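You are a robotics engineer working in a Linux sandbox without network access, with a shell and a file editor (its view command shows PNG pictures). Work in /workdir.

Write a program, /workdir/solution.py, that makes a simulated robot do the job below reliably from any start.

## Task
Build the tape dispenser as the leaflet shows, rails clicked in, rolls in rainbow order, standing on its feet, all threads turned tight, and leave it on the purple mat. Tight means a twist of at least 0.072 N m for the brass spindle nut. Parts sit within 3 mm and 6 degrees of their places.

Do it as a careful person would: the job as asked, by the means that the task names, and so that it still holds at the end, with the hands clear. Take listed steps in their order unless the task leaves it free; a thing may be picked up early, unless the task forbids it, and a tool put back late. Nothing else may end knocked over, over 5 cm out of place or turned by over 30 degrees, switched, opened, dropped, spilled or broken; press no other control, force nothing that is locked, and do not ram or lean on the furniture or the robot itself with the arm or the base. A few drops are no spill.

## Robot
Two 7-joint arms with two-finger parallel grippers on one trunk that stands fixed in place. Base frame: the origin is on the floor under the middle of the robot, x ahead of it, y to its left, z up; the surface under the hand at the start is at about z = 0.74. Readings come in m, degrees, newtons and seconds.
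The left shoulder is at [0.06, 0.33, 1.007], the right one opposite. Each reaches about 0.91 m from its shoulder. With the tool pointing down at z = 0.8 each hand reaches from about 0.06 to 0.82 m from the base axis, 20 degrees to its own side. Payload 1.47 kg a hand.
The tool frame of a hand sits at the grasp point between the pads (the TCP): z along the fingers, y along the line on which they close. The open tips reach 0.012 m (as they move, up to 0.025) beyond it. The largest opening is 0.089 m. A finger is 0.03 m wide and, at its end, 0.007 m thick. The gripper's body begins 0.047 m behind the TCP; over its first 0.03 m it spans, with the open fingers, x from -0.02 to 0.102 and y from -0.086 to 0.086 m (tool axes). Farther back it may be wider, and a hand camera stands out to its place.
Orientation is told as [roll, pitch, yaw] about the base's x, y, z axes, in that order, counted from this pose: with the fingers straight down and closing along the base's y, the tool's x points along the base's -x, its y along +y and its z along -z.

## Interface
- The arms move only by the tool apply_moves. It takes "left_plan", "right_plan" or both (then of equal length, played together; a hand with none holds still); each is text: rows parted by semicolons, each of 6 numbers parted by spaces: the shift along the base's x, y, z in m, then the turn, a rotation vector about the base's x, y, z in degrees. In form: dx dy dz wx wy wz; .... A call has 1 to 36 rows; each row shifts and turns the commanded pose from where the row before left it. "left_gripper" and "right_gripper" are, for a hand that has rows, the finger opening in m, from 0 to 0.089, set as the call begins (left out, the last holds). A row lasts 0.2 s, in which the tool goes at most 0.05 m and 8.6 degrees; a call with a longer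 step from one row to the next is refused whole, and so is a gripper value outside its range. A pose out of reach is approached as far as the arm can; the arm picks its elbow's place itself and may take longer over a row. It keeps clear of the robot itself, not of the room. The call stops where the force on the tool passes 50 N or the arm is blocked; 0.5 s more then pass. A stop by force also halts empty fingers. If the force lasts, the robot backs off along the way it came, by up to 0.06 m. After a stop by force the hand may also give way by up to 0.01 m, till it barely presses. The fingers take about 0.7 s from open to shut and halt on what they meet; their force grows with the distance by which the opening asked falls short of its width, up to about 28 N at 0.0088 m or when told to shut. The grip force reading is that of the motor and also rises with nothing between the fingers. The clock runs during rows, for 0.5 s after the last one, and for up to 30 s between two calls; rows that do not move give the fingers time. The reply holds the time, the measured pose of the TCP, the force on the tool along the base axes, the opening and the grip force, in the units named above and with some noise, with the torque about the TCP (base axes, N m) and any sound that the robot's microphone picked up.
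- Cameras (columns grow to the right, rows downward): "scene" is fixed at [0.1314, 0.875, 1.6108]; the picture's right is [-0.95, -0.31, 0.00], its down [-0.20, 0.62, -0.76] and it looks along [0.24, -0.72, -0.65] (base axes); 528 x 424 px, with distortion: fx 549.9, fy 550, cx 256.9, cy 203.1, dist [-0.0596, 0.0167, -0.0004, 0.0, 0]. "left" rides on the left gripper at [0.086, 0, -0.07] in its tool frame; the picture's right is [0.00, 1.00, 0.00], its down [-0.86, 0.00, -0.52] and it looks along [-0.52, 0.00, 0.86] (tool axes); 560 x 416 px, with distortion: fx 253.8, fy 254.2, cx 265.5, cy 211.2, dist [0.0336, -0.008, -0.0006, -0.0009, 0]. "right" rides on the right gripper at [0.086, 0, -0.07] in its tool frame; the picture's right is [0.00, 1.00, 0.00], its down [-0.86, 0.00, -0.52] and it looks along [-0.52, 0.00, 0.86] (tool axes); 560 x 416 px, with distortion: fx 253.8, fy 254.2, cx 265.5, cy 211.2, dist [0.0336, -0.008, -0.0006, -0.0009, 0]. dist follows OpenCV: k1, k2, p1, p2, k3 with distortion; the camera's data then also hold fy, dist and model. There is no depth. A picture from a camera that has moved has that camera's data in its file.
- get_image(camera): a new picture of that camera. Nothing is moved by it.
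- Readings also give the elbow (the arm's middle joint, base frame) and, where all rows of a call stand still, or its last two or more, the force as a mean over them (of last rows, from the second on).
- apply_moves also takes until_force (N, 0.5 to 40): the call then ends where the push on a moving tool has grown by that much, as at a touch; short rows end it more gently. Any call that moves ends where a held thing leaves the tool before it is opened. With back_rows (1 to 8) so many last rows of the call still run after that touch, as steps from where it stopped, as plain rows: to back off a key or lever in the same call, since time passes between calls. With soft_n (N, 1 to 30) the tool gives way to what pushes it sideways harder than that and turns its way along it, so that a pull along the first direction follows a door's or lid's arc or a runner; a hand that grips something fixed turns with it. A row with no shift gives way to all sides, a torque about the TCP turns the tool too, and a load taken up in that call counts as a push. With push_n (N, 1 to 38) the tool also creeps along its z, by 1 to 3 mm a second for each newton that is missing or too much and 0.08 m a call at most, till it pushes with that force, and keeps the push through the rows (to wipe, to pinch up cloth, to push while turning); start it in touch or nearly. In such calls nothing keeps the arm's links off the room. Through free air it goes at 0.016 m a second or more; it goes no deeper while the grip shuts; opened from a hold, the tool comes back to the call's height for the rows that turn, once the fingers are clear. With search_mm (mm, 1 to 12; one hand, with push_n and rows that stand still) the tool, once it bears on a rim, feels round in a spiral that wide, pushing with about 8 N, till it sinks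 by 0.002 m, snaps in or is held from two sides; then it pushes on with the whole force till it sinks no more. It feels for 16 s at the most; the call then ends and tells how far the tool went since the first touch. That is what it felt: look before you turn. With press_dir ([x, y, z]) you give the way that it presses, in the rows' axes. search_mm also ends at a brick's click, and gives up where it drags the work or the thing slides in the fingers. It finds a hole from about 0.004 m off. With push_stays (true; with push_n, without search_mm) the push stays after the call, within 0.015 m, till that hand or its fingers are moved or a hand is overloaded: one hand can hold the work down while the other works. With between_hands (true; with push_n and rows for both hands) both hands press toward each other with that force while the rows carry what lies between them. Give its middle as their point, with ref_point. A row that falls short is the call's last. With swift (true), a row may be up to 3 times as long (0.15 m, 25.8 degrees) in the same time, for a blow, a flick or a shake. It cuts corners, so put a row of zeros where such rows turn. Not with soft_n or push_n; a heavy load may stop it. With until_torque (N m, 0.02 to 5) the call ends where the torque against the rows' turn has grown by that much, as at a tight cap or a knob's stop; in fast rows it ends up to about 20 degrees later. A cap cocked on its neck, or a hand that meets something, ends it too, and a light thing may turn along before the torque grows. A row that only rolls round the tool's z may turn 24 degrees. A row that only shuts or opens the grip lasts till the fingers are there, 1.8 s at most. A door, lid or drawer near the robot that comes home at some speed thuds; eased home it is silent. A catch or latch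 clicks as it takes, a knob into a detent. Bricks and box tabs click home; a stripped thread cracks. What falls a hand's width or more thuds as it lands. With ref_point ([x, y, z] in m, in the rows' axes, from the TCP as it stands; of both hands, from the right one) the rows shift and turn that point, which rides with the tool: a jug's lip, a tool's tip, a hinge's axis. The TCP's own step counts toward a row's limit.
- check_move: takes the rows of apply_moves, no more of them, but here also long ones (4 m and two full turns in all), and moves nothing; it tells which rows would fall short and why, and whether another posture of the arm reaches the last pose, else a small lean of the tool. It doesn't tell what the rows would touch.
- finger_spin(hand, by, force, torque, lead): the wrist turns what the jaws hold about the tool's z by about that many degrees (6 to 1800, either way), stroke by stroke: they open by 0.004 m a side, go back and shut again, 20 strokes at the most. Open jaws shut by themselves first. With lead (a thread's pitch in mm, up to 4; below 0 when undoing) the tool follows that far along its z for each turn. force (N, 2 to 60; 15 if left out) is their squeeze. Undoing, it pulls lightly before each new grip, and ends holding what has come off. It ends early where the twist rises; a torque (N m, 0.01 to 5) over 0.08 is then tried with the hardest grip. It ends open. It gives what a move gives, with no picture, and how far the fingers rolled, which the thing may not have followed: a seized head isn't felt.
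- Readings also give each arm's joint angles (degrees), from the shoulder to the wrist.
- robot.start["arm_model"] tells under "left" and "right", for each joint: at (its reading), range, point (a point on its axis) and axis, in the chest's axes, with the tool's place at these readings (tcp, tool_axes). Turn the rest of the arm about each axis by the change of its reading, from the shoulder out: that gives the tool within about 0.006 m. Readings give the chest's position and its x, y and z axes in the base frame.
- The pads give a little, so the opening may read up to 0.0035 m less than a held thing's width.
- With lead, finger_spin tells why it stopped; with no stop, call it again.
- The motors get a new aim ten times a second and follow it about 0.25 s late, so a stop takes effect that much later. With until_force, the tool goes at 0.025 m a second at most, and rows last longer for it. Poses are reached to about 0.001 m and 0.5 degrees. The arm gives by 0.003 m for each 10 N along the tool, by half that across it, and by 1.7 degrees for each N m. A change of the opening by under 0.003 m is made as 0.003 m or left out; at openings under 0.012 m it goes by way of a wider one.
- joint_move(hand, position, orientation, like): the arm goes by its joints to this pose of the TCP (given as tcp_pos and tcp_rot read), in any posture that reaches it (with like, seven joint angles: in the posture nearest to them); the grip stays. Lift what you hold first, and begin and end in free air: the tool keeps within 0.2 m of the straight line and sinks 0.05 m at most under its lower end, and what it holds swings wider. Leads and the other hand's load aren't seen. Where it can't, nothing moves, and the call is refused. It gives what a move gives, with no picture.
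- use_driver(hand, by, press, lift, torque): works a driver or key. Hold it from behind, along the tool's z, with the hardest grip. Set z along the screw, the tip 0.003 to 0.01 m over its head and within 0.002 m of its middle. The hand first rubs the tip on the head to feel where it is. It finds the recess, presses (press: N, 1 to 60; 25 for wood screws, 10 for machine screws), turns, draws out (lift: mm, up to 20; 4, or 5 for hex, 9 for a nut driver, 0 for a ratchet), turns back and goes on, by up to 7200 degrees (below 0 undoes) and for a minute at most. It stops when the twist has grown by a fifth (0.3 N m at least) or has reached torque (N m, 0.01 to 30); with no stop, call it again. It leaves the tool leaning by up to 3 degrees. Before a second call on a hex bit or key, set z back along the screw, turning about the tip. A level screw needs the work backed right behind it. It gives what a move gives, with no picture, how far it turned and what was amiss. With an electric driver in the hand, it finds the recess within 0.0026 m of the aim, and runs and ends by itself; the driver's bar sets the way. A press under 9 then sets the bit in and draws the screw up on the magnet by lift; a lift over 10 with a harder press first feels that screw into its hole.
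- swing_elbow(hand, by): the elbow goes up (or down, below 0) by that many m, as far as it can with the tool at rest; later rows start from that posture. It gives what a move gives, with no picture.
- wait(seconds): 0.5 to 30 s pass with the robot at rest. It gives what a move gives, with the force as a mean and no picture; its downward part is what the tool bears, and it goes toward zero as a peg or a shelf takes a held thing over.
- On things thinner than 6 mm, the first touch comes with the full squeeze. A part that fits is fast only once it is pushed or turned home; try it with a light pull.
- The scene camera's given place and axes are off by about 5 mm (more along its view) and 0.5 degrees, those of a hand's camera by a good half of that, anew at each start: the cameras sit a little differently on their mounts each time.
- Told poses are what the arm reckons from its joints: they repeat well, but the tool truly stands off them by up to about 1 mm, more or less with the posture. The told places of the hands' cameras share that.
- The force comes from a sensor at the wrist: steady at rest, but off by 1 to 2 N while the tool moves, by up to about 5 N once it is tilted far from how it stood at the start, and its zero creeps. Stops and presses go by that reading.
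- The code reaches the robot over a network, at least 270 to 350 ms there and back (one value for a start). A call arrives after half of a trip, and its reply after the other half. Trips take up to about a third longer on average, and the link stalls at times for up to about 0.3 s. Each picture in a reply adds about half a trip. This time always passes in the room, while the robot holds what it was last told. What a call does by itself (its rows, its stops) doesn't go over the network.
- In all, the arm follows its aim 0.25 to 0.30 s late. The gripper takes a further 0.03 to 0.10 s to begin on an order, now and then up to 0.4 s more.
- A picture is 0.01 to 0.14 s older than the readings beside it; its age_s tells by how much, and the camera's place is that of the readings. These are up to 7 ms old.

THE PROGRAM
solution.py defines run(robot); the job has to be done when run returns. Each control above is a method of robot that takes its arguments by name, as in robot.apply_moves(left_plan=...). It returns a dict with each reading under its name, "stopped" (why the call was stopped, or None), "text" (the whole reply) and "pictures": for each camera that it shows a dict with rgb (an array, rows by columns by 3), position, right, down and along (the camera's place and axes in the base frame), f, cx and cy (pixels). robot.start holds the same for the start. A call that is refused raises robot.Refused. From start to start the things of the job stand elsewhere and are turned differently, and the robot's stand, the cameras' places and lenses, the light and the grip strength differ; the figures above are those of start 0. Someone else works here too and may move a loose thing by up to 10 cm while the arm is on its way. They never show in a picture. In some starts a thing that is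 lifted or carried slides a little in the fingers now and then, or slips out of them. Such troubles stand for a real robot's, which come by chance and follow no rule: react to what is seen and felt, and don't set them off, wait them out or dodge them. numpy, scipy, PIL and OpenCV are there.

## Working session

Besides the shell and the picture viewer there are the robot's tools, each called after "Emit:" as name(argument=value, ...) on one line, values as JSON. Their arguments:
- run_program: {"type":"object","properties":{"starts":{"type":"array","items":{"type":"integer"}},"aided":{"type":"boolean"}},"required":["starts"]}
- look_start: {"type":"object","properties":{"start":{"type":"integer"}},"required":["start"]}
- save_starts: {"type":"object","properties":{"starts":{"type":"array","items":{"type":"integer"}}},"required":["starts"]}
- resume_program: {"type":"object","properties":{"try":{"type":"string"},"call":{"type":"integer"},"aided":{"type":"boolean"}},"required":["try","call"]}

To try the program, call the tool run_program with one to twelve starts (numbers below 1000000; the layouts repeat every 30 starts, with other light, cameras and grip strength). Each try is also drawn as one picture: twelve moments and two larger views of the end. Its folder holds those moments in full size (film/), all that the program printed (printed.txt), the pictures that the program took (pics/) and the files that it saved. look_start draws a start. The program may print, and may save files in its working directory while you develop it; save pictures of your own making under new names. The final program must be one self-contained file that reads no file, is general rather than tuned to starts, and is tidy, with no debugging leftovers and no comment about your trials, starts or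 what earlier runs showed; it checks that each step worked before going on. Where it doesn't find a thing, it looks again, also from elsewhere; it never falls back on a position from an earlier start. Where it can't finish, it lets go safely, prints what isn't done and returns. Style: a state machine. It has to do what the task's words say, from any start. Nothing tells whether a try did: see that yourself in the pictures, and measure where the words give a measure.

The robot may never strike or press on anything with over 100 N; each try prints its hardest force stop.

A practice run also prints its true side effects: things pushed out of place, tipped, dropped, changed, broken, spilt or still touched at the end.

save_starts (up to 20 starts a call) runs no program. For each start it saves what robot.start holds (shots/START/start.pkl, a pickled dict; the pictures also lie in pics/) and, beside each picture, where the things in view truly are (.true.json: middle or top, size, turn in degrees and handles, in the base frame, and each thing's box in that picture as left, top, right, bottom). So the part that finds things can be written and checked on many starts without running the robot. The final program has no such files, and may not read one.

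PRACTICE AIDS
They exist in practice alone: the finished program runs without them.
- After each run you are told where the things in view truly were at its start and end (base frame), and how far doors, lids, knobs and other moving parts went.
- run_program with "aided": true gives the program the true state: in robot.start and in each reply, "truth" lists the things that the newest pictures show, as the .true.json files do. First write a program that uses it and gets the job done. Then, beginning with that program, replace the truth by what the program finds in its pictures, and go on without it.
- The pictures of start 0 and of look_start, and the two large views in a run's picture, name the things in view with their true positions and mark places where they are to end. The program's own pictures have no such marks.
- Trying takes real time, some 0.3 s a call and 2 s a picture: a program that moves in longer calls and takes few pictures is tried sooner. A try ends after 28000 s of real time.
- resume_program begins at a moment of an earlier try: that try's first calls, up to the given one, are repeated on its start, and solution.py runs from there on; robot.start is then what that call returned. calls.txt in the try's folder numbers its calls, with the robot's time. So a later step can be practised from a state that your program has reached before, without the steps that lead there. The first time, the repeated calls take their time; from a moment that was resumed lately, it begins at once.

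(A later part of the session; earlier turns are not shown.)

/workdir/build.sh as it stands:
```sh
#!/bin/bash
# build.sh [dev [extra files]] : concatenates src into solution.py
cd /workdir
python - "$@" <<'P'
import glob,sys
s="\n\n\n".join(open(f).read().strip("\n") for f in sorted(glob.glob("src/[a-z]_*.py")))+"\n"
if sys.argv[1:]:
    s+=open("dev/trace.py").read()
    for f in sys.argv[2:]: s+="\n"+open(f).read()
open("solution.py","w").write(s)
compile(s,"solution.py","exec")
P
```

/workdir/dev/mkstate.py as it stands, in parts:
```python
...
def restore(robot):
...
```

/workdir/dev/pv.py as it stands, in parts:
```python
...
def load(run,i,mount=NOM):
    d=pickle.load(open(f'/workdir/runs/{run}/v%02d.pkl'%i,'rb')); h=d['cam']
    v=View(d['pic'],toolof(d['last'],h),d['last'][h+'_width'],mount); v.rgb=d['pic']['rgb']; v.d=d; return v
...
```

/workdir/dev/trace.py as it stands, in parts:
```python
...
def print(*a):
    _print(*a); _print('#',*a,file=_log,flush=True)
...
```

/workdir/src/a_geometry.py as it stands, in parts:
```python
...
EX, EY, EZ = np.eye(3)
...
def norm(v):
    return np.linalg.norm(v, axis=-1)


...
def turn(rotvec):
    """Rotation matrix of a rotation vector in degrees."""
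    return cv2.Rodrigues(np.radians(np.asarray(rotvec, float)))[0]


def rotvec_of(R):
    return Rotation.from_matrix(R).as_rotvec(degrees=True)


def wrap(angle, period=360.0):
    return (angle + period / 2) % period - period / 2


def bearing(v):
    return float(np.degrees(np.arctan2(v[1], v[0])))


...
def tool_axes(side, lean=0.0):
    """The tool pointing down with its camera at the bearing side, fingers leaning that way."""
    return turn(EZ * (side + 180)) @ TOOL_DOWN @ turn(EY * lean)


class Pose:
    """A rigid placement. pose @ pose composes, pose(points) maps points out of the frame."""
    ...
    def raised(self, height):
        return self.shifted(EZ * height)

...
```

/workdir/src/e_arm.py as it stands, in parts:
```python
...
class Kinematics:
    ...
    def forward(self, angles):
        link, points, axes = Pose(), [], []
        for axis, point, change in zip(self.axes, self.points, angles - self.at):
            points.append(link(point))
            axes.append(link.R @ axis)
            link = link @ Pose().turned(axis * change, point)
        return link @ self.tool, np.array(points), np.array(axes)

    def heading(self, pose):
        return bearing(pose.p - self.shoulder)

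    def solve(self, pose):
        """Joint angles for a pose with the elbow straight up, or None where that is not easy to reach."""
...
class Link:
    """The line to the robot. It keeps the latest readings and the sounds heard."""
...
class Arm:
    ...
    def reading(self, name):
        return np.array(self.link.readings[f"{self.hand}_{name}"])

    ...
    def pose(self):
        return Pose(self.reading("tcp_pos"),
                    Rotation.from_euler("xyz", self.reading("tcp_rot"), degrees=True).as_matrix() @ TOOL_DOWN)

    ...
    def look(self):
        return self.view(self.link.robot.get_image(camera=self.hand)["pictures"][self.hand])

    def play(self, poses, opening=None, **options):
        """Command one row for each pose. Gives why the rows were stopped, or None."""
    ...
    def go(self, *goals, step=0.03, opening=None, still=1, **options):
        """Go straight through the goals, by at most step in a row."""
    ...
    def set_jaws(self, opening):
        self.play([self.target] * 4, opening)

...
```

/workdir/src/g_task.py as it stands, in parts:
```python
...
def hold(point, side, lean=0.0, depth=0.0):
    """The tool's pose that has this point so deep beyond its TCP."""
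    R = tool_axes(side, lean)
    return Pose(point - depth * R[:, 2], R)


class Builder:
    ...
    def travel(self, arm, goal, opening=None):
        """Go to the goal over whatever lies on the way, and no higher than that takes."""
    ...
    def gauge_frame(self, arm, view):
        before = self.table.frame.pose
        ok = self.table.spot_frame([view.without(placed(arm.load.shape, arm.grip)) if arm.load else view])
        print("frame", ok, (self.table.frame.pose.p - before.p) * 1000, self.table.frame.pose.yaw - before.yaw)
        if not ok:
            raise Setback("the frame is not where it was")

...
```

```bash
cd /workdir && cat src/g_task.py
```

```text
# ----------------------------------------------------------------------------- the work

TRAVEL_GAP = 0.015


def hold(point, side, lean=0.0, depth=0.0):
    """The tool's pose that has this point so deep beyond its TCP."""
    R = tool_axes(side, lean)
    return Pose(point - depth * R[:, 2], R)


class Builder:
    def __init__(self, robot):
        self.link, self.table = Link(robot), Table()
        self.left, self.right = self.arms = [Arm(self.link, hand) for hand in ("left", "right")]

    # Moving about

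    def travel(self, arm, goal, opening=None):
        """Go to the goal over whatever lies on the way, and no higher than that takes."""
        self.make_way(arm)
        solids = gripper(max(arm.width, opening or 0))
        if arm.load:
            solids = solids + placed(arm.load.shape, arm.grip)
        step, obstacles = 0.025 if arm.load else 0.04, self.table.obstacles(arm.load)
        line, heights = arm.line(goal, step), []
        for pose in line:
            lift = max(0.0, MAT_TOP + TRAVEL_GAP - lowest(solids, pose))
            while clearance(solids, pose.raised(lift), obstacles) < TRAVEL_GAP:
                lift += 0.005
            heights.append(pose.p[2] + lift)
        apart = np.abs(np.arange(len(line))[:, None] - np.arange(len(line)))
        heights = (np.array(heights) - step * np.maximum(apart - 1, 0)).max(1)
        path = [pose.raised(height - pose.p[2]) for pose, height in zip(line, heights)]
        stopped = arm.go(*path, goal, step=1.2 * step * 1.0, opening=opening, still=2)
        if stopped or norm(arm.pose.p - goal.p) > 0.004:
            raise Setback(f"the {arm.hand} hand did not get through: {stopped}")

    def make_way(self, arm):
        other = self.left if arm is self.right else self.right
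        if norm(other.pose.p - other.rest.p) > 0.02:
            rest, other.rest = arm.rest, other.rest
            arm.rest = arm.pose
            self.travel(other, other.rest)
            arm.rest = rest

    def nearest_arm(self, point):
        return min(self.arms, key=lambda arm: arm.distance(point))

    # Looking

    def survey(self):
        table = self.table
        for arm in self.arms:
            view = arm.view(self.link.robot.start["pictures"][arm.hand])
            arm.mount = calibrate([view])[0].pose
        for arm in self.arms:
            arm.jump(arm.rest.raised(0.04))
            arm.go(arm.rest)
        for x, y in ((0.48, 0.12), (0.48, -0.30), (0.40, 0.35), (0.40, -0.50), (0.58, -0.05), (0.33, 0.0)):
            arm = self.nearest_arm(vec(x, y, 0))
            self.travel(arm, Pose((x, y, 1.02), tool_axes(0, 10)))
            view = arm.look()
            table.note_mat(view)
            for part in table.sought:
                if part.pose is None:
                    table.spot(view, part)
            if all(part.pose is not None for part in table.sought):
                break
        self.place_rails()

    def place_rails(self):
        for rail, sign in zip(self.table.rails, (1, -1)):
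            if rail.seat is None:
                rail.pose = self.table.block.pose @ Pose((0, sign * RAIL_PITCH / 2, RAIL_SEAT))

    def tune_camera(self, arm):
        frame, views = self.table.frame, []
        heading = arm.kinematics.heading(frame.pose)
        for side in (heading - 90, heading + 90):
            self.travel(arm, hold(frame.pose((0, 0, 0.18)), side), FULL_OPEN)
            views.append(arm.look())
            self.table.spot_frame(views[-1:])
        match, pose = calibrate(views, FRAME, frame.pose)
        print("tune", arm.hand, match.support, pose.p, pose.yaw)
        arm.mount = match.pose

    # Taking hold

    def best_grasp(self, arm, part, grasps, opening):
        """The grasp that is in reach, keeps most clear of the neighbours and needs the least turning."""
        solids, obstacles, rated = gripper(opening), self.table.obstacles(part), []
        for pose, cost in grasps:
            gap = min(clearance(solids, pose, obstacles), 0.012)
            if gap > 0.001:
                rated.append((cost - 8000 * gap, pose))
        for _, pose in sorted(rated, key=lambda entry: entry[0]):
            if arm.reaches(pose, pose.raised(0.08)):
                return pose
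        raise Setback(f"there is no way to take hold of the {part.name}")

    def take(self, arm, part, grasps, width, opening, hover=0.03, spot=None):
        spot = spot or (lambda view: self.table.spot(view, part))
        for _ in range(3):
            grasp = self.best_grasp(arm, part, grasps(), opening)
            grip = grasp.inverse() @ part.pose
            self.travel(arm, grasp.raised(hover), opening)
            before = part.pose
            if not spot(arm.look()):
                raise Setback(f"the {part.name} is not where it was")
            print("seen", part.name, (part.pose.p - before.p) * 1000, wrap(part.pose.yaw - before.yaw))
            if norm(part.pose.p - before.p) < 0.008:
                break
        grasp = min((pose for pose, _ in grasps()), key=lambda pose: norm(rotvec_of(pose.R @ arm.pose.R.T)))
        arm.go(grasp.raised(hover - 0.005), still=0)
        if arm.feel(grasp, 8, step=0.005):
            raise Setback(f"the fingers met something at the {part.name}")
        arm.set_jaws(0.0)
        print("width", arm.width)
        if abs(arm.width - width) > 0.004:
            raise Setback(f"the {part.name} is not in the fingers")
        arm.load, arm.grip = part, arm.pose.inverse() @ part.pose
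        arm.grip = arm.grip.shifted(-EY * arm.grip.p[1]) if part is not self.table.plate else arm.grip
        arm.go(arm.target.raised(0.012), step=0.006, still=0)

    def let_go(self, arm, opening):
        arm.set_jaws(opening)
        arm.load.pose = arm.pose @ arm.grip
        arm.load = None

    def gauge(self, arm, view, pivot, freedom):
        """Measure how the load sits in the fingers."""
        match = fit([view], arm.load.shape, view.tool @ arm.grip, freedom, axes=view.tool.R, pivot=pivot)
        grip = view.tool.inverse() @ match.pose
        print("gauge", arm.load.name, (grip(pivot) - arm.grip(pivot)) * 1000, rotvec_of(grip.R @ arm.grip.R.T),
              match.support, match.count)
        arm.grip = grip

    def gauge_frame(self, arm, view):
        before = self.table.frame.pose
        ok = self.table.spot_frame([view.without(placed(arm.load.shape, arm.grip)) if arm.load else view])
        print("frame", ok, (self.table.frame.pose.p - before.p) * 1000, self.table.frame.pose.yaw - before.yaw)
        if not ok:
            raise Setback("the frame is not where it was")

    # The steps

    def work_place(self):
        table, frame, rated = self.table, self.table.frame, []
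        obstacles = table.obstacles(frame)[:, :2]
        for x in np.arange(0.2, 0.7, 0.01):
            for y in np.arange(-0.3, 0.3, 0.01):
                point = vec(x, y, MAT_TOP)
                room = min(norm(obstacles - point[:2]).min(), table.inside_mat(point) + 0.01, 0.11)
                strain = max(0, self.left.distance(point) - 0.58) + max(0, self.right.distance(point) - 0.58)
                rated.append((norm(point - frame.pose.p) - 20 * room + 10 * strain, x, y))
        place = Pose((*min(rated)[1:], MAT_TOP))
        return place.turned(EZ * (self.left.kinematics.heading(place) + 90))

    def move_frame(self):
        table, frame = self.table, self.table.frame
        place, arm = self.work_place(), self.right
        print("work place", frame.pose.p, place.p, place.yaw)
        change = wrap(place.yaw - frame.pose.yaw)

        def grasps():
            return [(hold(frame.pose((0, 0, 0.115)), frame.pose.yaw + side), abs(wrap(side + change / 2)))
                    for side in range(-180, 180, 30)]

        self.take(arm, frame, grasps, 0.023, 0.05, hover=0.065)
        self.travel(arm, place.raised(0.016) @ arm.grip.inverse())
        self.gauge(arm, arm.look(), (0, 0, 0.1), vec(0.002, 0.0003, 0.005, 0.3, 3, 5))
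        arm.feel(place.raised(-0.002) @ arm.grip.inverse(), 4, step=0.0015)
        print("down at", (arm.pose @ arm.grip).p)
        self.let_go(arm, 0.05)
        table.set_frame(Pose((*frame.pose.p[:2], MAT_TOP), turn(EZ * frame.pose.yaw)))
        self.tune_camera(self.right)

    def fit_rail(self, index):
        table, arm, frame = self.table, self.right, self.table.frame
        rail, hole = table.rails[index], RAIL_HOLES[index]

        def grasps():
            return [(hold(rail.pose((0, 0, 0.111)), table.block.pose.yaw + side), abs(wrap(table.block.pose.yaw + side)))
                    for side in (0, 180)]

        def spot(view):
            found = table.spot(view, table.block)
            self.place_rails()
            return found

        self.take(arm, rail, grasps, 0.012, 0.03, hover=0.05, spot=spot)
        arm.go(arm.target.raised(0.04), step=0.02, still=0)
        side = frame.pose.yaw + bearing(hole)
        side += np.clip(wrap(arm.kinematics.heading(frame.pose) - side), -20, 20)

        def over(height):
            tool = Pose(R=tool_axes(side))
            return tool.shifted(frame.pose(hole).copy() + EZ * height - tool(arm.grip.p))

        self.travel(arm, over(0.02))
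        view = arm.look()
        self.gauge(arm, view, (0, 0, 0.111), vec(0.001, 0.0003, 0.0005, 0.3, 1.0, 0))
        self.gauge_frame(arm, view)
        arm.aim(over(0.015), arm.grip.p)
        touched = arm.feel(over(RAIL_SEAT), 4, step=0.0015)
        height = (arm.pose(arm.grip.p))[2] - MAT_TOP
        print("touch", touched, height)
        if height > 0.009:
            raise Setback("the rail missed its hole")
        self.link.sounds = ""
        for depth in np.arange(0.004, 0.0161, 0.0015):
            arm.go(over(RAIL_SEAT - depth), step=0.002)
            height = arm.pose(arm.grip.p)[2] - MAT_TOP
            print("pressed", depth, self.link.sounds, height, arm.reading("wrist_force"))
            if self.link.sounds or height < 0.001:
                break
        arm.go(over(height), step=0.003)
        self.let_go(arm, 0.024)
        rail.seat = Pose(hole + EZ * RAIL_SEAT)
        table.set_frame(frame.pose)

    def fit_roll(self, index):
        table, frame, roll = self.table, self.table.frame, self.table.rolls[index]
        arm = self.left if self.left.distance(roll.pose.p) < 0.66 else self.right
        side = frame.pose.yaw

        def grasps():
            return [(hold(roll.pose((0, 0, 0.0025)), s, depth=tip_reach(0.04)), abs(wrap(s - side)))
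                    for s in range(-180, 180, 15)]

        self.take(arm, roll, grasps, 0.04, 0.054)

        def over(height):
            tool = Pose(R=tool_axes(side))
            return tool.shifted(frame.pose((0, 0, height)) - tool(arm.grip.p))

        self.travel(arm, over(SPINDLE_TOP + 0.017))
        view = arm.look()
        self.gauge(arm, view, (0, 0, 0.009), vec(0.002, 0.0003, 0.002, 0.3, 3, 0))
        self.gauge_frame(arm, view)
        arm.aim(over(SPINDLE_TOP - 0.012), arm.grip.p)
        seat = PLATE_THICK + index * ROLL_HEIGHT
        low = over(seat + 0.001)
        low = low.raised(max(0, MAT_TOP + SPINDLE_TOP - 0.043 - low.p[2]))
        touched = arm.feel(low, 5, step=0.004)
        print("roll down", touched, arm.pose(arm.grip.p)[2] - MAT_TOP, seat)
        self.let_go(arm, 0.048)
        roll.seat = Pose((0, 0, seat))
        table.set_frame(frame.pose)
        arm.go(over(SPINDLE_TOP + 0.017), opening=0.048, still=2)
        arm.look()

    def fit_plate(self):
        table, arm, frame, plate = self.table, self.right, self.table.frame, self.table.plate

        def grasps():
            middle = plate.pose((0, (FOOT_EDGE + HEAD_EDGE) / 2, 0.002))
            return [(hold(middle, plate.pose.yaw + side, depth=tip_reach(0.054)), side) for side in (0, 180)]

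        self.take(arm, plate, grasps, 0.054, 0.07)

        def over(height, back=0.0):
            return frame.pose.raised(height) @ arm.grip.inverse() @ Pose((-back, 0, 0))

        self.travel(arm, over(SPINDLE_TOP + 0.017, 0.07))
        view = arm.look()
        self.gauge(arm, view, (0, 0, 0.008), vec(0.002, 0.001, 0.002, 0.5, 3, 1))
        self.gauge_frame(arm, view)
        arm.go(over(SPINDLE_TOP + 0.012))
        arm.aim(over(SPINDLE_TOP - 0.006), arm.grip.p)
        arm.look()
        self.link.sounds = ""
        touched = arm.feel(over(SPINDLE_SHOULDER - 0.003), 5, step=0.0015)
        print("plate down", touched, arm.pose(arm.grip.p)[2] - MAT_TOP, self.link.sounds)
        touched = arm.feel(over(SPINDLE_SHOULDER - 0.004), 12, step=0.001)
        print("plate down", touched, arm.pose(arm.grip.p)[2] - MAT_TOP, self.link.sounds)
        self.let_go(arm, 0.07)
        plate.seat = Pose((0, 0, SPINDLE_SHOULDER))
        table.set_frame(frame.pose)
        arm.go(arm.target.raised(0.04), still=2)
        arm.look()

    def fit_nut(self):
        table, arm, frame, nut = self.table, self.right, self.table.frame, self.table.nut
        side = arm.kinematics.heading(frame.pose)

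        def grasps():
            return [(hold(nut.pose((0, 0, 0.003)), s, depth=tip_reach(0.0216)), abs(wrap(s - side)))
                    for s in range(-180, 180, 15)]

        self.take(arm, nut, grasps, 0.0216, 0.04)

        def over(height):
            tool = Pose(R=tool_axes(side))
            return tool.shifted(frame.pose((0, 0, height)) - tool(arm.grip.p))

        self.travel(arm, over(SPINDLE_TOP + 0.017))
        view = arm.look()
        self.gauge(arm, view, (0, 0, 0.009), vec(0.001, 0.0003, 0.001, 0.3, 3, 0))
        self.gauge_frame(arm, view)
        arm.aim(over(SPINDLE_TOP + 0.003), arm.grip.p)
        touched = arm.feel(over(SPINDLE_TOP - 0.012), 3, step=0.001)
        print("nut down", touched, arm.pose(arm.grip.p)[2] - MAT_TOP, self.link.sounds)
        arm.look()


def run(robot):
    builder = Builder(robot)
    builder.survey()
    builder.move_frame()
    builder.fit_rail(0)
    builder.fit_rail(1)
    builder.tune_camera(builder.left)
    for index in range(7):
        builder.fit_roll(index)
    builder.fit_plate()
    builder.fit_nut()
```

```bash
cd /workdir && cat dev/trace.py dev/pv.py dev/mkstate.py dev/e6.py; ls runs/011_start0 runs/011_start0/*/ | head -80; cat runs/011_start0/printed.txt | tail -60
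```

```text
# ---- dev trace
import pickle as _pk, traceback as _tb, time as _time
np.set_printoptions(precision=4, suppress=True, linewidth=200)
_log=open('trace.txt','w'); _N=[0]; _print=print
def print(*a):
    _print(*a); _print('#',*a,file=_log,flush=True)
_call=Link.call
def _c(self,control,**kw):
    _N[0]+=1
    r=_call(self,control,**kw); L=self.readings
    h=kw.get('hand') or ('left' if 'left_plan' in kw else 'right')
    opts={k:v for k,v in kw.items() if not k.endswith('_plan') and k not in('position','orientation','like','hand')}
    n=kw.get(h+'_plan','').count(';')+1
    extra=[l[:400] for l in L['text'].split('\n') if not l.startswith(('left_','right_','chest','time',"left joints","right joints","stopped in row"))]
    _print(_N[0],'t%.0f'%L['time'],control[:5],h[0],n,opts,L[h+'_tcp_pos'],L[h+'_tcp_rot'],'F',L[h+'_wrist_force'],'T',L[h+'_torque'],'w',L[h+'_width'],L[h+'_grip_force'],'q',np.round(L[h+'_joint angles']).astype(int).tolist(),(r or '')[:(600 if _N[0]<25 else 90)],extra or '',file=_log,flush=True)
    return r
Link.call=_c
_look=Arm.look
def _l(self):
    _N[0]+=1
    r=self.link.robot.get_image(camera=self.hand); pic=r['pictures'][self.hand]
    v=self.view(pic)
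    _pk.dump(dict(pic={k:x for k,x in pic.items() if k!='rgb'},hand=self.hand,tool=(v.tool.p,v.tool.R),width=v.opening,mount=(v.mount.p,v.mount.R),truth=r.get('truth'),
        load=self.load and self.load.name,grip=self.load and (self.grip.p,self.grip.R),parts={p.name:(p.pose.p,p.pose.R) for p in _B[0].table.parts if p.pose is not None},fitted=[p.name for p in _B[0].table.fitted],mat=_B[0].table.mat),open('v%03d.pkl'%_N[0],'wb'))
    tr=''
    if self.load and r.get('truth'):
        T=r['truth']; T=T['things'] if isinstance(T,dict) else T
        c=self.pose(self.grip(self.load.points.min(0)/2+self.load.points.max(0)/2))
        t=min((t for t in T if 'centre' in t),key=lambda t:norm(t['centre']-c))
        tr='%s true-believed %s yaw %s tilt %s z %s'%(t['name'],np.round((t['centre']-c)*1000,1),t['yaw'],t['tilt'],t['foot_top_z'])
    _print(_N[0],'LOOK',self.hand,self.load and self.load.name,tr,file=_log,flush=True)
    return v
Arm.look=_l
_B=[]; _init=Builder.__init__
def _i(self,robot):
    _B.append(self); _init(self,robot)
Builder.__init__=_i
import pickle,glob,json,os,sys,time
for _f in sorted(glob.glob('/workdir/src/[a-z]_*.py')): exec(compile(open(_f).read(),_f,'exec'))
np.set_printoptions(precision=4,suppress=True,linewidth=170)
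NOM=Pose((0.086,0,-0.07),Rotation.from_matrix(np.array([[0,1,0],[-0.8563,0,-0.5165],[-0.5165,0,0.8563]]).T).as_matrix())
def toolof(L,h): return Pose(L[h+'_tcp_pos'],Rotation.from_euler('xyz',L[h+'_tcp_rot'],degrees=True).as_matrix()@TOOL_DOWN)
def load(run,i,mount=NOM):
    d=pickle.load(open(f'/workdir/runs/{run}/v%02d.pkl'%i,'rb')); h=d['cam']
    v=View(d['pic'],toolof(d['last'],h),d['last'][h+'_width'],mount); v.rgb=d['pic']['rgb']; v.d=d; return v
def startview(s,h):
    d=pickle.load(open(f'/workdir/shots/{s}/start.pkl','rb'))
    v=View(d['pictures'][h],toolof(d,h),d[h+'_width'],NOM); v.rgb=d['pictures'][h]['rgb']; return v
def mstr(m):
    e=NOM.inverse()@m; return '%s %s'%(np.round(e.p*1000,2),np.round(rotvec_of(e.R),2))
def draw(v,items,s=2,box=None,gamma=1.0,free=None):
    im=(255*(v.rgb[:,:,::-1]/255.)**gamma).astype(np.uint8)
    im[~v.free]=(im[~v.free]*0.8+(0,0,40)).astype(np.uint8)
    im=cv2.resize(im,None,fx=s,fy=s,interpolation=cv2.INTER_CUBIC)
    for shape,pose in items:
        for u in v.outline(shape,pose,free=free)[1]: cv2.circle(im,tuple(np.round((u[:2]+.5)*s-.5).astype(int)),0 if s<3 else 1,(0,255,0),-1)
    if box: im=im[int(box[1]*s):int(box[3]*s),int(box[0]*s):int(box[2]*s)]
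    return im
def tile(ims,cols,out='/tmp/a.png'):
    ims=list(ims)
    while len(ims)%cols: ims.append(ims[0]*0)
    cv2.imwrite(out,np.vstack([np.hstack(ims[i:i+cols]) for i in range(0,len(ims),cols)]))
def rundir(run):
    return glob.glob('/workdir/runs/%s*'%run)[0] if not os.path.isdir('/workdir/runs/'+run) else '/workdir/runs/'+run
def looks(run): return [int(f[-7:-4]) for f in sorted(glob.glob(rundir(run)+'/v???.pkl'))]
_T=[]
def shot(run,n):
    R=rundir(run); d=pickle.load(open(R+'/v%03d.pkl'%n,'rb'))
    pngs=sorted((f for f in glob.glob(R+'/pics/*.png') if not os.path.basename(f).startswith('000_')),key=lambda f:int(os.path.basename(f).split('_')[0]))
    rgb=cv2.imread(pngs[looks(run).index(n)])[:,:,::-1].copy()
    v=View(dict(d['pic'],rgb=rgb),Pose(*d['tool']),d['width'],Pose(*d['mount'])); v.rgb=rgb; v.d=d
    if not _T: _T.append(Table())
    v.parts={p.name:p for p in _T[0].parts}
    v.poses={k:Pose(*x) for k,x in d['parts'].items()}
    v.load=d['load'] and v.parts[d['load']]; v.grip=d['load'] and Pose(*d['grip'])
    v.around=sum((placed(v.parts[k].shape,v.poses[k]) for k in d['fitted']),[])
    return v
def dots(v,outs,s=2,box=None,gamma=1.0):
    im=draw(v,[],s,None,gamma)
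    for o in outs:
        if len(o[0]):
            dist,st=v.edges(o[1],o[2],o[3],1.5)
            for u,dd,ss in zip(o[1],dist,st): cv2.circle(im,tuple(np.round((u[:2]+.5)*s-.5).astype(int)),1,(0,255,0) if abs(dd)<.8 and ss>.008 else (0,0,255),-1)
    if box: im=im[int(box[1]*s):int(box[3]*s),int(box[0]*s):int(box[2]*s)]
    return im
# mkstate.py RUN N [shots index]: writes dev/_state.py with restore(robot) for resume_program at call N
exec(open('/workdir/dev/pv.py').read())
run,n=sys.argv[1],int(sys.argv[2]); R=rundir(run)
ds=[pickle.load(open(R+'/v%03d.pkl'%k,'rb')) for k in looks(run) if k<=n]
d=ds[-1]; L=lambda p:(np.round(p[0],6).tolist(),np.round(p[1],8).tolist())
st=dict(mounts={x['hand']:L(x['mount']) for x in ds},parts={k:L(p) for k,p in d['parts'].items()},fitted=d['fitted'],hand=d['hand'],load=d['load'],grip=d['load'] and L(d['grip']),
  mat=np.round(d['mat'],4).tolist() if 'mat' in d else [[.22,-.578],[.58,-.565],[.552,.224],[.192,.212]])
model=pickle.load(open('/workdir/shots/%d/start.pkl'%(int(R.split('start')[-1].split('_')[0])%30),'rb'))['arm_model']
open('/workdir/dev/_state.py','w').write('''
_ST=%r
_MODEL=%r
def restore(robot):
    robot.start['arm_model']=_MODEL
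    _N[0]=%d
    b=Builder(robot); t=b.table; t.mat=np.array(_ST['mat'],np.float32)
    for p in t.parts:
        if p.name in _ST['parts']: p.pose=Pose(*_ST['parts'][p.name])
    for p in t.parts:
        if p.name in _ST['fitted']: p.seat=t.frame.pose.inverse()@p.pose
    for a in b.arms:
        if a.hand in _ST['mounts']: a.mount=Pose(*_ST['mounts'][a.hand])
        if a.hand==_ST['hand'] and _ST['load']:
            a.load=[p for p in t.parts if p.name==_ST['load']][0]; a.grip=Pose(*_ST['grip'])
    return b
'''%(st,model,n))
def run(robot):
    b=restore(robot); arm=b.right; frame=b.table.frame; t=b.table
    head=arm.kinematics.heading(frame.pose)
    z=arm.pose.p[2]
    arm.target=Pose(arm.pose.p,tool_axes(frame.pose.yaw-2.3))
    arm.set_jaws(0.034); arm.load=None; t.nut.pose=None
    def roll(a,b_,step,p=None):
        n=int(np.ceil(abs(b_-a)/step)); return [Pose(arm.target.p,tool_axes(s)) for s in np.linspace(a,b_,n+1)[1:]]
    side=frame.pose.yaw-2.3
    for k in range(10):
        arm.play(roll(side,head+135,23)); side=head+135
        arm.go(arm.target)
        v=arm.look(); b.gauge_frame(arm,v)
        arm.go(Pose((*frame.pose.p[:2],z),tool_axes(side)))
        arm.set_jaws(0.0)
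        stopped=arm.play(roll(side,head-135,15),push_n=8,until_torque=0.08)
        side=head+wrap(bearing(arm.pose.R[:,0])-head)
        print('stroke',k,side-head,arm.pose.p,arm.reading('wrist_force'),arm.reading('torque'),(stopped or '')[:200])
        arm.target=Pose(arm.pose.p,tool_axes(side))
        if stopped:
            for j in range(3):
                stopped=arm.play(roll(side,side-20,1.5),push_n=10,until_torque=0.10)
                side=head+wrap(bearing(arm.pose.R[:,0])-head)
                print('  slow',side-head,arm.pose.p,arm.reading('wrist_force'),arm.reading('torque'),(stopped or '')[:200])
                arm.target=Pose(arm.pose.p,tool_axes(side))
                if stopped: break
        arm.set_jaws(0.034)
        z-=0.00075
        if stopped: break
    arm.look()
runs/011_start0:
calls.txt
film
film.png
pics
printed.txt
solution.py
trace.txt
v192.pkl
v199.pkl
v206.pkl
v213.pkl
v220.pkl
v227.pkl
v234.pkl
v240.pkl

runs/011_start0/film/:
00_357s.png
01_376s.png
02_376s.png
03_396s.png
04_396s.png
05_421s.png
06_421s.png
07_444s.png
08_444s.png
09_469s.png
10_469s.png
11_471s.png

runs/011_start0/pics/:
230_right.json
230_right.png
238_right.json
238_right.png
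245_right.json
245_right.png
253_right.json
253_right.png
261_right.json
261_right.png
268_right.json
268_right.png
276_right.json
276_right.png
283_right.json
283_right.png
frame True [-1.2552 -0.3633  0.    ] -0.8577984963290319
stroke 0 -135.51562082691296 [ 0.351  -0.1718  0.9171] [-1.5 -0.3  7.6] [0.   0.08 0.01] 
frame True [0.5014 0.28   0.    ] -0.6209960571031559
stroke 1 -135.41562082691297 [ 0.351  -0.1715  0.9126] [-1.4 -1.5  7.7] [-0.02  0.06  0.01] 
frame True [0.4988 0.1017 0.    ] -0.6337637730386056
stroke 2 -134.71562082691295 [ 0.3517 -0.1712  0.9123] [-1.5 -0.6  8.7] [-0.08  0.07  0.  ] 
frame True [ 0.1526 -0.0001  0.    ] -0.44863932093542047
stroke 3 -134.91562082691294 [ 0.3522 -0.1714  0.911 ] [-2.2 -1.6  9.1] [0.01 0.07 0.01] 
frame True [0.9584 0.0422 0.    ] 0.020919255155046557
stroke 4 -135.31562082691295 [ 0.3523 -0.172   0.9098] [-2.  -1.7  8.6] [0.03 0.04 0.01] 
frame True [-0.2124 -0.3364  0.    ] -0.1462693286656993
stroke 5 -134.81562082691295 [ 0.3526 -0.1716  0.9099] [-1.4 -1.1  8.9] [ 0.01 -0.08  0.02] 
frame True [ 0.6446 -0.0034  0.    ] 0.4704415344314796
stroke 6 -21.815620826912948 [ 0.3535 -0.1721  0.9087] [-0.3  0.   0.6] [ 0.03 -0.01 -0.02] stopped in row 11 (right hand): the torque grew by the amount asked; the commanded pose is now the measured one
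  slow -26.315620826912976 [ 0.3538 -0.1707  0.9089] [-0.3 -0.4  1.1] [ 0.02 -0.02  0.  ] stopped in row 5 (right hand): the torque grew by the amount asked; the commanded pose is now the measured one
```

```bash
cd /workdir && cut -c1-420 runs/011_start0/trace.txt | tail -32; tail -8 runs/011_start0/calls.txt | cut -c1-300
```

```text
# stroke 3 -134.91562082691294 [ 0.3522 -0.1714  0.911 ] [-2.2 -1.6  9.1] [0.01 0.07 0.01] 
217 t424 apply r 4 {'right_gripper': 0.034} [0.3522, -0.1715, 0.911] [-0.3, -0.1, 73.6] F [-0.4, 0.2, 0.0] T [-0.04, -0.07, 0.0] w 0.0341 0.1 q [-1, -26, 29, 149, 15, 55, 123]  
218 t427 apply r 12 {} [0.3513, -0.1725, 0.9081] [0.0, 0.1, -16.4] F [-0.4, -0.3, 3.1] T [-0.04, -0.03, -0.03] w 0.0341 0.5 q [44, -24, -15, 150, -8, 54, -129]  
219 t428 apply r 2 {} [0.3514, -0.1725, 0.9081] [0.0, 0.0, -16.2] F [-0.6, 0.0, 3.7] T [-0.07, -0.03, -0.01] w 0.0341 0.2 q [44, -24, -15, 150, -8, 54, -129]  
220 LOOK right None 
# frame True [0.9584 0.0422 0.    ] 0.020919255155046557
221 t430 apply r 2 {} [0.3511, -0.1729, 0.911] [0.0, 0.1, -16.4] F [0.0, 0.1, 0.6] T [-0.04, 0.0, 0.0] w 0.0341 0.1 q [44, -24, -15, 149, -8, 54, -129]  
222 t432 apply r 4 {'right_gripper': 0.0} [0.3514, -0.1726, 0.9111] [0.0, 0.0, -16.4] F [0.2, 0.7, 0.1] T [-0.06, -0.02, 0.01] w 0.0211 28.5 q [44, -24, -15, 149, -8, 54, -129]  
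223 t436 apply r 18 {'push_n': 8, 'until_torque': 0.08} [0.3523, -0.172, 0.9098] [-0.3, 0.1, 73.2] F [-2.0, -1.7, 8.6] T [0.03, 0.04, 0.01] w 0.0211 28.0 q [-3, -26, 30, 149, 16, 55, 122]  
# stroke 4 -135.31562082691295 [ 0.3523 -0.172   0.9098] [-2.  -1.7  8.6] [0.03 0.04 0.01] 
224 t439 apply r 4 {'right_gripper': 0.034} [0.3523, -0.1721, 0.9098] [-0.3, 0.0, 73.2] F [0.0, -0.1, 0.0] T [0.01, -0.01, 0.0] w 0.0343 0.1 q [-3, -27, 30, 149, 16, 55, 122]  
225 t442 apply r 12 {} [0.3517, -0.1724, 0.908] [0.0, 0.0, -16.1] F [-0.2, 0.4, 6.5] T [-0.01, -0.04, -0.08] w 0.0343 0.9 q [43, -24, -14, 149, -7, 54, -130]  
226 t443 apply r 2 {} [0.3515, -0.1724, 0.908] [0.1, 0.0, -15.8] F [0.3, 0.3, 6.4] T [-0.01, 0.01, -0.02] w 0.0343 1.0 q [43, -24, -14, 150, -7, 54, -130]  
227 LOOK right None 
# frame True [-0.2124 -0.3364  0.    ] -0.1462693286656993
228 t445 apply r 2 {} [0.3517, -0.1728, 0.9108] [0.0, 0.1, -16.1] F [-0.1, 0.0, 0.0] T [-0.02, -0.01, 0.0] w 0.0343 0.0 q [43, -24, -14, 149, -7, 54, -130]  
229 t447 apply r 4 {'right_gripper': 0.0} [0.352, -0.1726, 0.9112] [0.1, 0.1, -16.1] F [0.3, 0.5, 0.5] T [0.0, -0.05, 0.01] w 0.0221 28.1 q [43, -24, -14, 149, -7, 54, -130]  
230 t452 apply r 18 {'push_n': 8, 'until_torque': 0.08} [0.3526, -0.1716, 0.9099] [-0.3, 0.1, 73.7] F [-1.4, -1.1, 8.9] T [0.01, -0.08, 0.02] w 0.0221 27.5 q [-4, -27, 32, 149, 16, 55, 121]  
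# stroke 5 -134.81562082691295 [ 0.3526 -0.1716  0.9099] [-1.4 -1.1  8.9] [ 0.01 -0.08  0.02] 
231 t455 apply r 4 {'right_gripper': 0.034} [0.3525, -0.1718, 0.9099] [-0.2, 0.1, 73.6] F [-0.3, 0.0, 0.1] T [-0.01, -0.05, 0.01] w 0.0341 0.0 q [-4, -27, 32, 149, 16, 55, 121]  
232 t458 apply r 12 {} [0.3521, -0.1721, 0.9081] [0.1, 0.0, -16.3] F [0.6, 0.4, 5.9] T [-0.03, -0.01, -0.05] w 0.0341 0.5 q [42, -23, -13, 150, -6, 54, -130]  
233 t459 apply r 2 {} [0.3519, -0.1719, 0.9081] [0.1, -0.1, -16.1] F [0.5, -0.1, 6.0] T [-0.04, -0.06, -0.02] w 0.0341 0.2 q [42, -23, -13, 150, -6, 54, -130]  
234 LOOK right None 
# frame True [ 0.6446 -0.0034  0.    ] 0.4704415344314796
235 t461 apply r 2 {} [0.3524, -0.1727, 0.9094] [0.1, 0.0, -16.4] F [0.0, 0.0, 0.1] T [-0.01, -0.02, 0.0] w 0.0341 0.0 q [42, -24, -13, 149, -6, 54, -130]  
236 t463 apply r 4 {'right_gripper': 0.0} [0.3526, -0.1726, 0.9094] [0.1, 0.0, -16.5] F [0.4, 0.7, 0.2] T [-0.01, -0.03, 0.0] w 0.0211 28.6 q [42, -23, -13, 149, -6, 54, -130]  
237 t467 apply r 18 {'push_n': 8, 'until_torque': 0.08} [0.3535, -0.1721, 0.9087] [0.0, 0.2, -173.3] F [-0.3, 0.0, 0.6] T [0.03, -0.01, -0.02] w 0.0211 27.9 q [15, -23, 13, 149, 6, 53, 17] stopped in row 11 (right hand): the torque grew by the amount asked; the commanded pose is 
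# stroke 6 -21.815620826912948 [ 0.3535 -0.1721  0.9087] [-0.3  0.   0.6] [ 0.03 -0.01 -0.02] stopped in row 11 (right hand): the torque grew by the amount asked; the commanded pose is now the measured one
238 t468 apply r 14 {'push_n': 10, 'until_torque': 0.1} [0.3538, -0.1707, 0.9089] [0.0, 0.2, -177.8] F [-0.3, -0.4, 1.1] T [0.02, -0.02, 0.0] w 0.0211 27.9 q [14, -23, 14, 149, 6, 54, 21] stopped in row 5 (right hand): the torque grew by the amount asked; the commanded pose is  
#   slow -26.315620826912976 [ 0.3538 -0.1707  0.9089] [-0.3 -0.4  1.1] [ 0.02 -0.02  0.  ] stopped in row 5 (right hand): the torque grew by the amount asked; the commanded pose is now the measured one
239 t470 apply r 4 {'right_gripper': 0.034} [0.3538, -0.1707, 0.9089] [0.0, 0.2, -177.8] F [-0.1, -0.2, 0.0] T [0.02, -0.02, 0.0] w 0.0343 0.0 q [14, -23, 14, 149, 6, 53, 21]  
240 LOOK right None 
233 459.1 s apply_moves
234 459.4 s get_image
235 461.1 s apply_moves
236 462.9 s apply_moves
237 466.7 s apply_moves
238 468.5 s apply_moves
239 470.4 s apply_moves
240 470.7 s get_image
```

View /workdir/runs/011_start0/film.png

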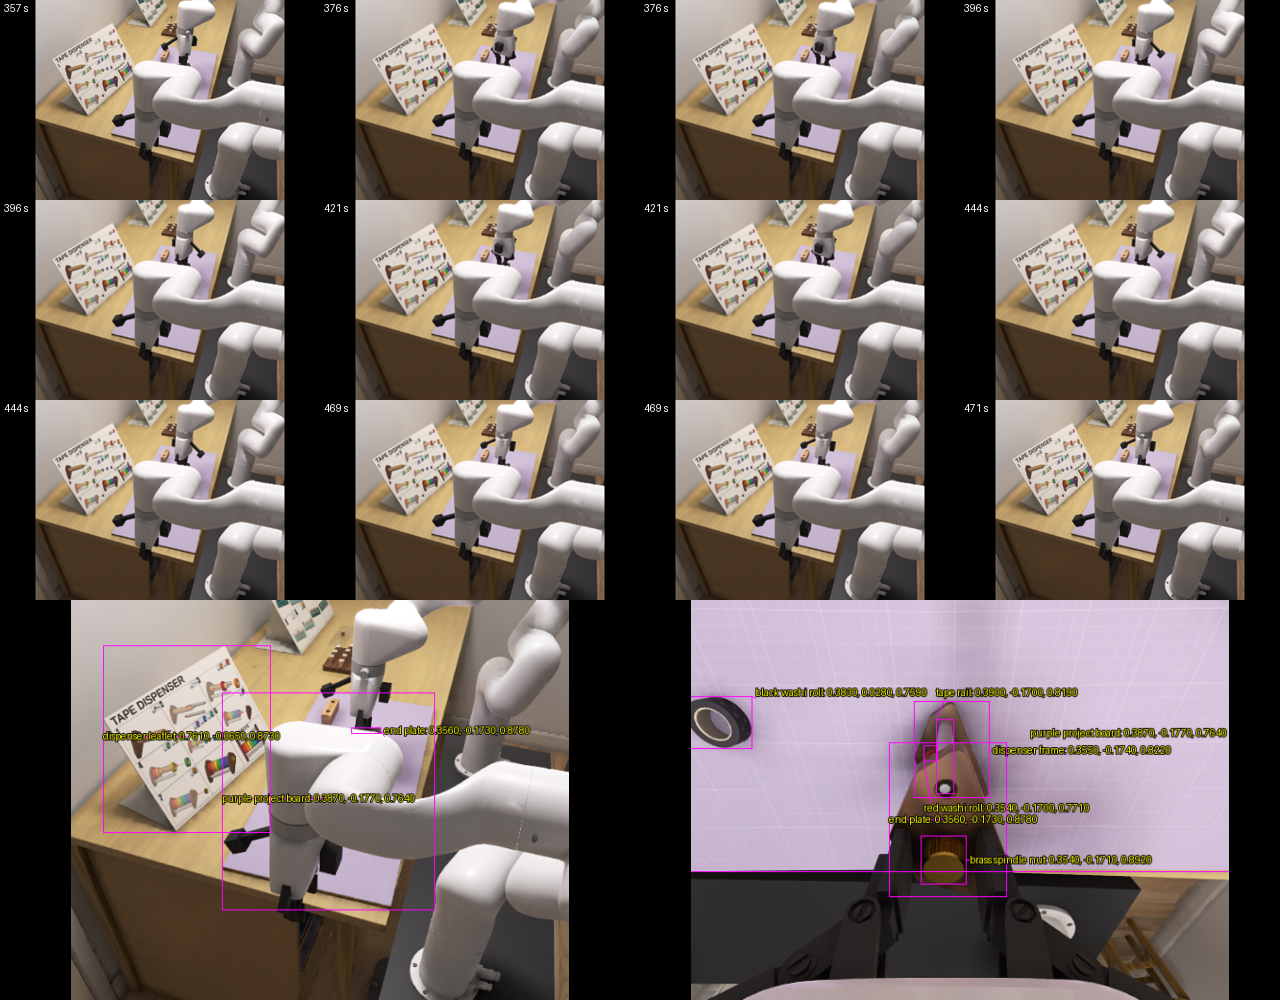

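```bash
cd /workdir && cat > /tmp/k.py <<'E'
exec(open('/workdir/dev/pv.py').read())
d=pickle.load(open('shots/0/start.pkl','rb'))
class R: start=d
link=Link(R); L=Arm(link,'left')
print(L.kinematics.limits.T)
for dist in (0.45,0.5,0.55,0.6,0.65,0.7):
  h=-60; p=L.kinematics.shoulder*(1,1,0)+turn(EZ*h)@EX*dist+EZ*0.824
  print(dist)
  for lean,back in ((80,0.09),(80,0),(60,0),(35,0),(10,0),(-10,0)):
    P=hold(p,h,lean,back)
    q=L.kinematics.solve(P)
    print('  ',lean,back,None if q is None else np.round(q), None if q is None else np.round(L.kinematics.forward(q)[1][[3,5],2],3))
E
python /tmp/k.py
```

```text
[[-175. -116. -175.   -3. -175.  -95. -175.]
 [ 175.  118.  175.  181.  175.  178.  175.]]
0.45
   80 0.09 None None
   80 0 None None
   60 0 [ 60.  31.   0. 162.  -0. -72.  -0.] [1.233 0.881]
   35 0 [ 60.   6.   0. 159.  -0. -20.   0.] [1.293 0.983]
   10 0 [ 60.   5.   0. 141.   0.  24.  -0.] [1.295 1.054]
   -10 0 [ 60.  15.   0. 122.   0.  53.  -0.] [1.276 1.08 ]
0.5
   80 0.09 None None
   80 0 None None
   60 0 [ 60.  32.   0. 153.  -0. -65.  -0.] [1.229 0.882]
   35 0 [ 60.  12.   0. 149.  -0. -16.   0.] [1.282 0.983]
   10 0 [ 60.  13.   0. 131.   0.  27.  -0.] [1.282 1.054]
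   -10 0 [ 60.  23.   0. 110.   0.  57.  -0.] [1.256 1.08 ]
0.55
   80 0.09 None None
   80 0 None None
   60 0 [ 60.  34.   0. 144.  -0. -58.   0.] [1.221 0.882]
   35 0 [ 60.  18.   0. 139.  -0. -12.   0.] [1.269 0.983]
   10 0 [ 60.  20.   0. 119.   0.  31.  -0.] [1.264 1.054]
   -10 0 [60. 32.  0. 96.  0. 62. -0.] [1.228 1.08 ]
0.6
   80 0.09 None None
   80 0 [ 60.  54.   0. 126.  -0. -80.   0.] [1.135 0.792]
   60 0 [ 60.  37.   0. 134.  -0. -51.   0.] [1.208 0.882]
   35 0 [ 60.  25.   0. 128.  -0.  -8.   0.] [1.251 0.982]
   10 0 [ 60.  28.   0. 107.   0.  35.  -0.] [1.241 1.054]
   -10 0 [60. 42.  0. 79.  0. 69. -0.] [1.191 1.08 ]
0.65
   80 0.09 None None
   80 0 [ 60.  57.   0. 116.  -0. -73.   0.] [1.122 0.792]
   60 0 [ 60.  42.   0. 123.  -0. -45.   0.] [1.192 0.881]
   35 0 [ 60.  31.   0. 116.   0.  -3.  -0.] [1.23  0.982]
   10 0 [60. 37.  0. 92.  0. 41. -0.] [1.21  1.054]
   -10 0 [60. 55.  0. 56.  0. 79. -0.] [1.132 1.08 ]
0.7
   80 0.09 [ 60.  52.   0. 126.  -0. -78.   0.] [1.147 0.808]
   80 0 [ 60.  61.   0. 104.  -0. -65.   0.] [1.103 0.792]
   60 0 [ 60.  47.   0. 112.  -0. -38.   0.] [1.171 0.881]
   35 0 [ 60.  38.   0. 103.   0.   3.  -0.] [1.204 0.983]
   10 0 [60. 47.  0. 75.  0. 48. -0.] [1.169 1.054]
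   -10 0 None None
```

```bash
cd /workdir && cat > /tmp/k.py <<'E'
exec(open('/workdir/dev/pv.py').read())
d=pickle.load(open('shots/0/start.pkl','rb'))
class R: start=d
link=Link(R); L=Arm(link,'left'); K=L.kinematics
def follow(q,pose,free=(0,1,2,3,4,5,6)):
    q=q.copy(); free=list(free)
    for _ in range(40):
        tool,points,axes=K.forward(q)
        e=np.r_[pose.p-tool.p,0.3*np.radians(rotvec_of(pose.R@tool.R.T))]
        if norm(e)<5e-4: return q
        J=np.hstack([np.cross(axes,tool.p-points),0.3*axes])[free].T
        s=np.degrees(np.linalg.solve(J.T@J+1e-4*np.eye(len(free)),J.T@e)); q[free]+=s*min(1,10/abs(s).max())
    return q*np.nan
for dist in (0.45,0.55,0.62):
 h=-50; p=K.shoulder*(1,1,0)+turn(EZ*h)@EX*dist+EZ*0.832
 for rel in (-30,-45,-60,-90,-110):
  print(dist,rel)
  for free in ((0,1,2,3,4,5,6),):
   q=K.solve(hold(p,h+rel,0))
   if q is None: continue
   q2=follow(q,hold(p,h+rel,-10),free); print('   -10',np.round(q2))
   for lean in range(0,81,5):
    q=follow(q,hold(p,h+rel,lean),free)
   print('   80',np.round(q), np.round(K.forward(q)[1][[3,5],2],3))
   q=follow(q,hold(p,h+rel,80,0.06),free)
   print('   80b',np.round(q), np.round(K.forward(q)[1][[3,5],2],3))
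E
python /tmp/k.py
```

```text
0.45 -30
   -10 [ 52.  13.  -0. 123.  -6.  53. -24.]
   80 [  30.   16.   -4.  154.  125.   75. -171.] [1.273 0.949]
   80b [  25.   11.  -10.  160.  114.   78. -171.] [1.285 0.959]
0.45 -45
   -10 [ 53.  13.  -0. 124.  -9.  51. -36.]
   80 [  24.   21.   -3.  145.  104.   77. -166.] [1.261 0.948]
   80b [  19.   18.   -8.  148.   94.   81. -165.] [1.27  0.958]
0.45 -60
   -10 [ 54.  11.  -1. 126. -11.  49. -49.]
   80 [  19.   27.   -0.  134.   86.   81. -161.] [1.244 0.946]
   80b [  14.   26.   -5.  133.   78.   86. -160.] [1.248 0.956]
0.45 -90
   -10 [ 55.   9.  -1. 131. -15.  42. -75.]
   80 [  17.   41.    5.  108.   58.   94. -152.] [1.194 0.941]
   80b [  13.   44.    3.  100.   54.  100. -150.] [1.182 0.95 ]
0.45 -110
   -10 [ 54.   7.  -1. 134. -16.  37. -94.]
   80 [  20.   52.    7.   88.   44.  106. -148.] [1.148 0.939]
   80b [  17.   59.    6.   73.   42.  114. -145.] [1.115 0.946]
0.55 -30
   -10 [ 53.  30.  -1.  97.  -5.  61. -26.]
   80 [  -9.   36.   43.  133.  123.   50. -178.] [1.223 0.95 ]
   80b [ -18.   28.   44.  142.  117.   55. -174.] [1.249 0.96 ]
0.55 -45
   -10 [ 54.  29.  -2.  99.  -7.  59. -39.]
   80 [  -3.   36.   34.  127.  100.   56. -163.] [1.218 0.946]
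   80b [ -10.   31.   32.  132.   93.   61. -160.] [1.236 0.956]
0.55 -60
   -10 [ 55.  28.  -3. 102.  -8.  56. -52.]
   80 [   1.   41.   28.  116.   80.   64. -151.] [1.199 0.94 ]
   80b [  -4.   38.   25.  117.   74.   70. -150.] [1.209 0.95 ]
0.55 -90
   -10 [ 57.  25.  -4. 107. -11.  49. -79.]
   80 [  11.   56.   21.   85.   52.   89. -137.] [1.13 0.93]
   80b [   7.   59.   19.   76.   49.   96. -135.] [1.114 0.938]
0.55 -110
   -10 [ 57.  23.  -4. 111. -12.  43. -99.]
   80 [  19.   74.   19.   51.   41.  112. -130.] [1.043 0.923]
   80b [nan nan nan nan nan nan nan] [nan nan]
0.62 -30
   -10 [ 53.  45.  -2.  73.  -4.  71. -27.]
   80 [ -30.  103.   79.  128.   10.  -21. -115.] [0.932 0.906]
   80b [ -42.   99.   77.  138.   11.  -19. -115.] [0.948 0.917]
0.62 -45
   -10 [ 54.  43.  -3.  76.  -5.  68. -41.]
   80 [ -18.   63.   61.  113.   79.   27. -156.] [1.118 0.943]
   80b [ -27.   57.   61.  120.   75.   33. -153.] [1.144 0.952]
0.62 -60
   -10 [ 55.  41.  -3.  80.  -7.  65. -54.]
   80 [  -4.   55.   42.  102.   68.   52. -142.] [1.145 0.933]
   80b [ -10.   51.   40.  104.   64.   58. -140.] [1.159 0.943]
0.62 -90
   -10 [ 57.  38.  -5.  87.  -9.  56. -82.]
   80 [  13.   70.   28.   62.   46.   90. -126.] [1.062 0.919]
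   80b [  12.   76.   27.   47.   43.   99. -121.] [1.03  0.924]
0.62 -110
   -10 [  57.   35.   -5.   92.   -9.   50. -102.]
numpy/linalg/_linalg.py:2431: RuntimeWarning: invalid value encountered in det
  r = _umath_linalg.det(a, signature=signature)
Traceback (most recent call last):
  File "/tmp/k.py", line 23, in <module>
    q=follow(q,hold(p,h+rel,lean),free)
  File "/tmp/k.py", line 9, in follow
    e=np.r_[pose.p-tool.p,0.3*np.radians(rotvec_of(pose.R@tool.R.T))]
                                         ~~~~~~~~~^^^^^^^^^^^^^^^^^
  File "/workdir/src/a_geometry.py", line 39, in rotvec_of
    return Rotation.from_matrix(R).as_rotvec(degrees=True)
           ~~~~~~~~~~~~~~~~~~~~^^^
  File "scipy/spatial/transform/_rotation.pyx", line 1159, in scipy.spatial.transform._rotation.Rotation.from_matrix
numpy.linalg.LinAlgError: SVD did not converge
```

```bash
cd /workdir && python dev/mkstate.py 011 240 2>&1 | tail -2; cat > dev/e7.py <<'E'
def run(robot):
    b=restore(robot); arm=b.right; frame=b.table.frame; t=b.table
    head=arm.kinematics.heading(frame.pose)
    z=0.9140
    side=head-26.3
    arm.target=Pose(arm.pose.p,tool_axes(side))
    arm.go(Pose((*arm.pose.p[:2],z),tool_axes(side)))
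    def roll(a,b_,step,p=None):
        n=int(np.ceil(abs(b_-a)/step)); return [Pose(arm.target.p,tool_axes(s)) for s in np.linspace(a,b_,n+1)[1:]]
    for k in range(4):
        arm.play(roll(side,head+135,23)); side=head+135
        arm.go(arm.target)
        v=arm.look(); b.gauge_frame(arm,v)
        arm.go(Pose((*frame.pose.p[:2],z),tool_axes(side)))
        arm.set_jaws(0.0)
        stopped=arm.play(roll(side,head-135,10),push_n=8,until_torque=0.05)
        side=head+wrap(bearing(arm.pose.R[:,0])-head)
        print('stroke',k,side-head,arm.pose.p,arm.reading('wrist_force'),arm.reading('torque'),(stopped or '')[:200])
        arm.target=Pose(arm.pose.p,tool_axes(side))
        if stopped:
            for j in range(16):
                arm.play(roll(side,side-1.5,1.5)*5,push_n=10); side-=1.5
                arm.target=Pose(arm.pose.p,tool_axes(side))
                print('  slow',side-head,wrap(bearing(arm.pose.R[:,0])-head),arm.pose.p,arm.reading('wrist_force'),arm.reading('torque'),b.link.sounds)
                if arm.reading('torque')[2]>0.15: break
        arm.set_jaws(0.034)
        z-=0.00075
        arm.target=Pose((*arm.pose.p[:2],z),tool_axes(side))
        if stopped: break
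    arm.go(arm.target.raised(0.03))
    b.gauge_frame(arm,arm.look())
    b.travel(arm,Pose((0.3,-0.5,1.0),tool_axes(0)))
    arm.look()
E
./build.sh dev dev/_state.py dev/e7.py; python - <<'E'
s=open('/workdir/dev/_state.py').read(); print(s[:1500])
E
```

```text
_ST={'mounts': {'right': ([0.09066, 0.001048, -0.075971], [[0.0026159, -0.85374233, -0.52068915], [0.99999404, 0.00106092, 0.00328437], [-0.00225159, -0.52069464, 0.85374002]])}, 'parts': {'frame': ([0.353165, -0.171754, 0.752], [[0.87579865, -0.48267663, 0.0], [0.48267663, 0.87579865, 0.0], [0.0, 0.0, 1.0]]), 'rail block': ([0.511833, -0.422506, 0.752], [[0.99909456, -0.04254487, 0.0], [0.04254487, 0.99909456, 0.0], [0.0, 0.0, 1.0]]), 'red roll': ([0.353165, -0.171754, 0.764], [[0.87579866, -0.48267663, 0.0], [0.48267663, 0.87579866, 0.0], [0.0, 0.0, 1.0]]), 'orange roll': ([0.353165, -0.171754, 0.779], [[0.87579866, -0.48267663, 0.0], [0.48267663, 0.87579866, 0.0], [0.0, 0.0, 1.0]]), 'yellow roll': ([0.353165, -0.171754, 0.794], [[0.87579866, -0.48267663, 0.0], [0.48267663, 0.87579866, 0.0], [0.0, 0.0, 1.0]]), 'green roll': ([0.353165, -0.171754, 0.809], [[0.87579866, -0.48267663, 0.0], [0.48267663, 0.87579866, 0.0], [0.0, 0.0, 1.0]]), 'teal roll': ([0.353165, -0.171754, 0.824], [[0.87579866, -0.48267663, 0.0], [0.48267663, 0.87579866, 0.0], [0.0, 0.0, 1.0]]), 'blue roll': ([0.353165, -0.171754, 0.839], [[0.87579866, -0.48267663, 0.0], [0.48267663, 0.87579866, 0.0], [0.0, 0.0, 1.0]]), 'purple roll': ([0.353165, -0.171754, 0.854], [[0.87579866, -0.48267663, 0.0], [0.48267663, 0.87579866, 0.0], [0.0, 0.0, 1.0]]), 'end plate': ([0.353165, -0.171754, 0.872], [[0.87579866, -0.48267663, 0.0], [0.48267663, 0.87579866, 0.0], [0.0, 0.0, 1.0]]), 'black roll': ([0.384812, 0.028564, 0
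```

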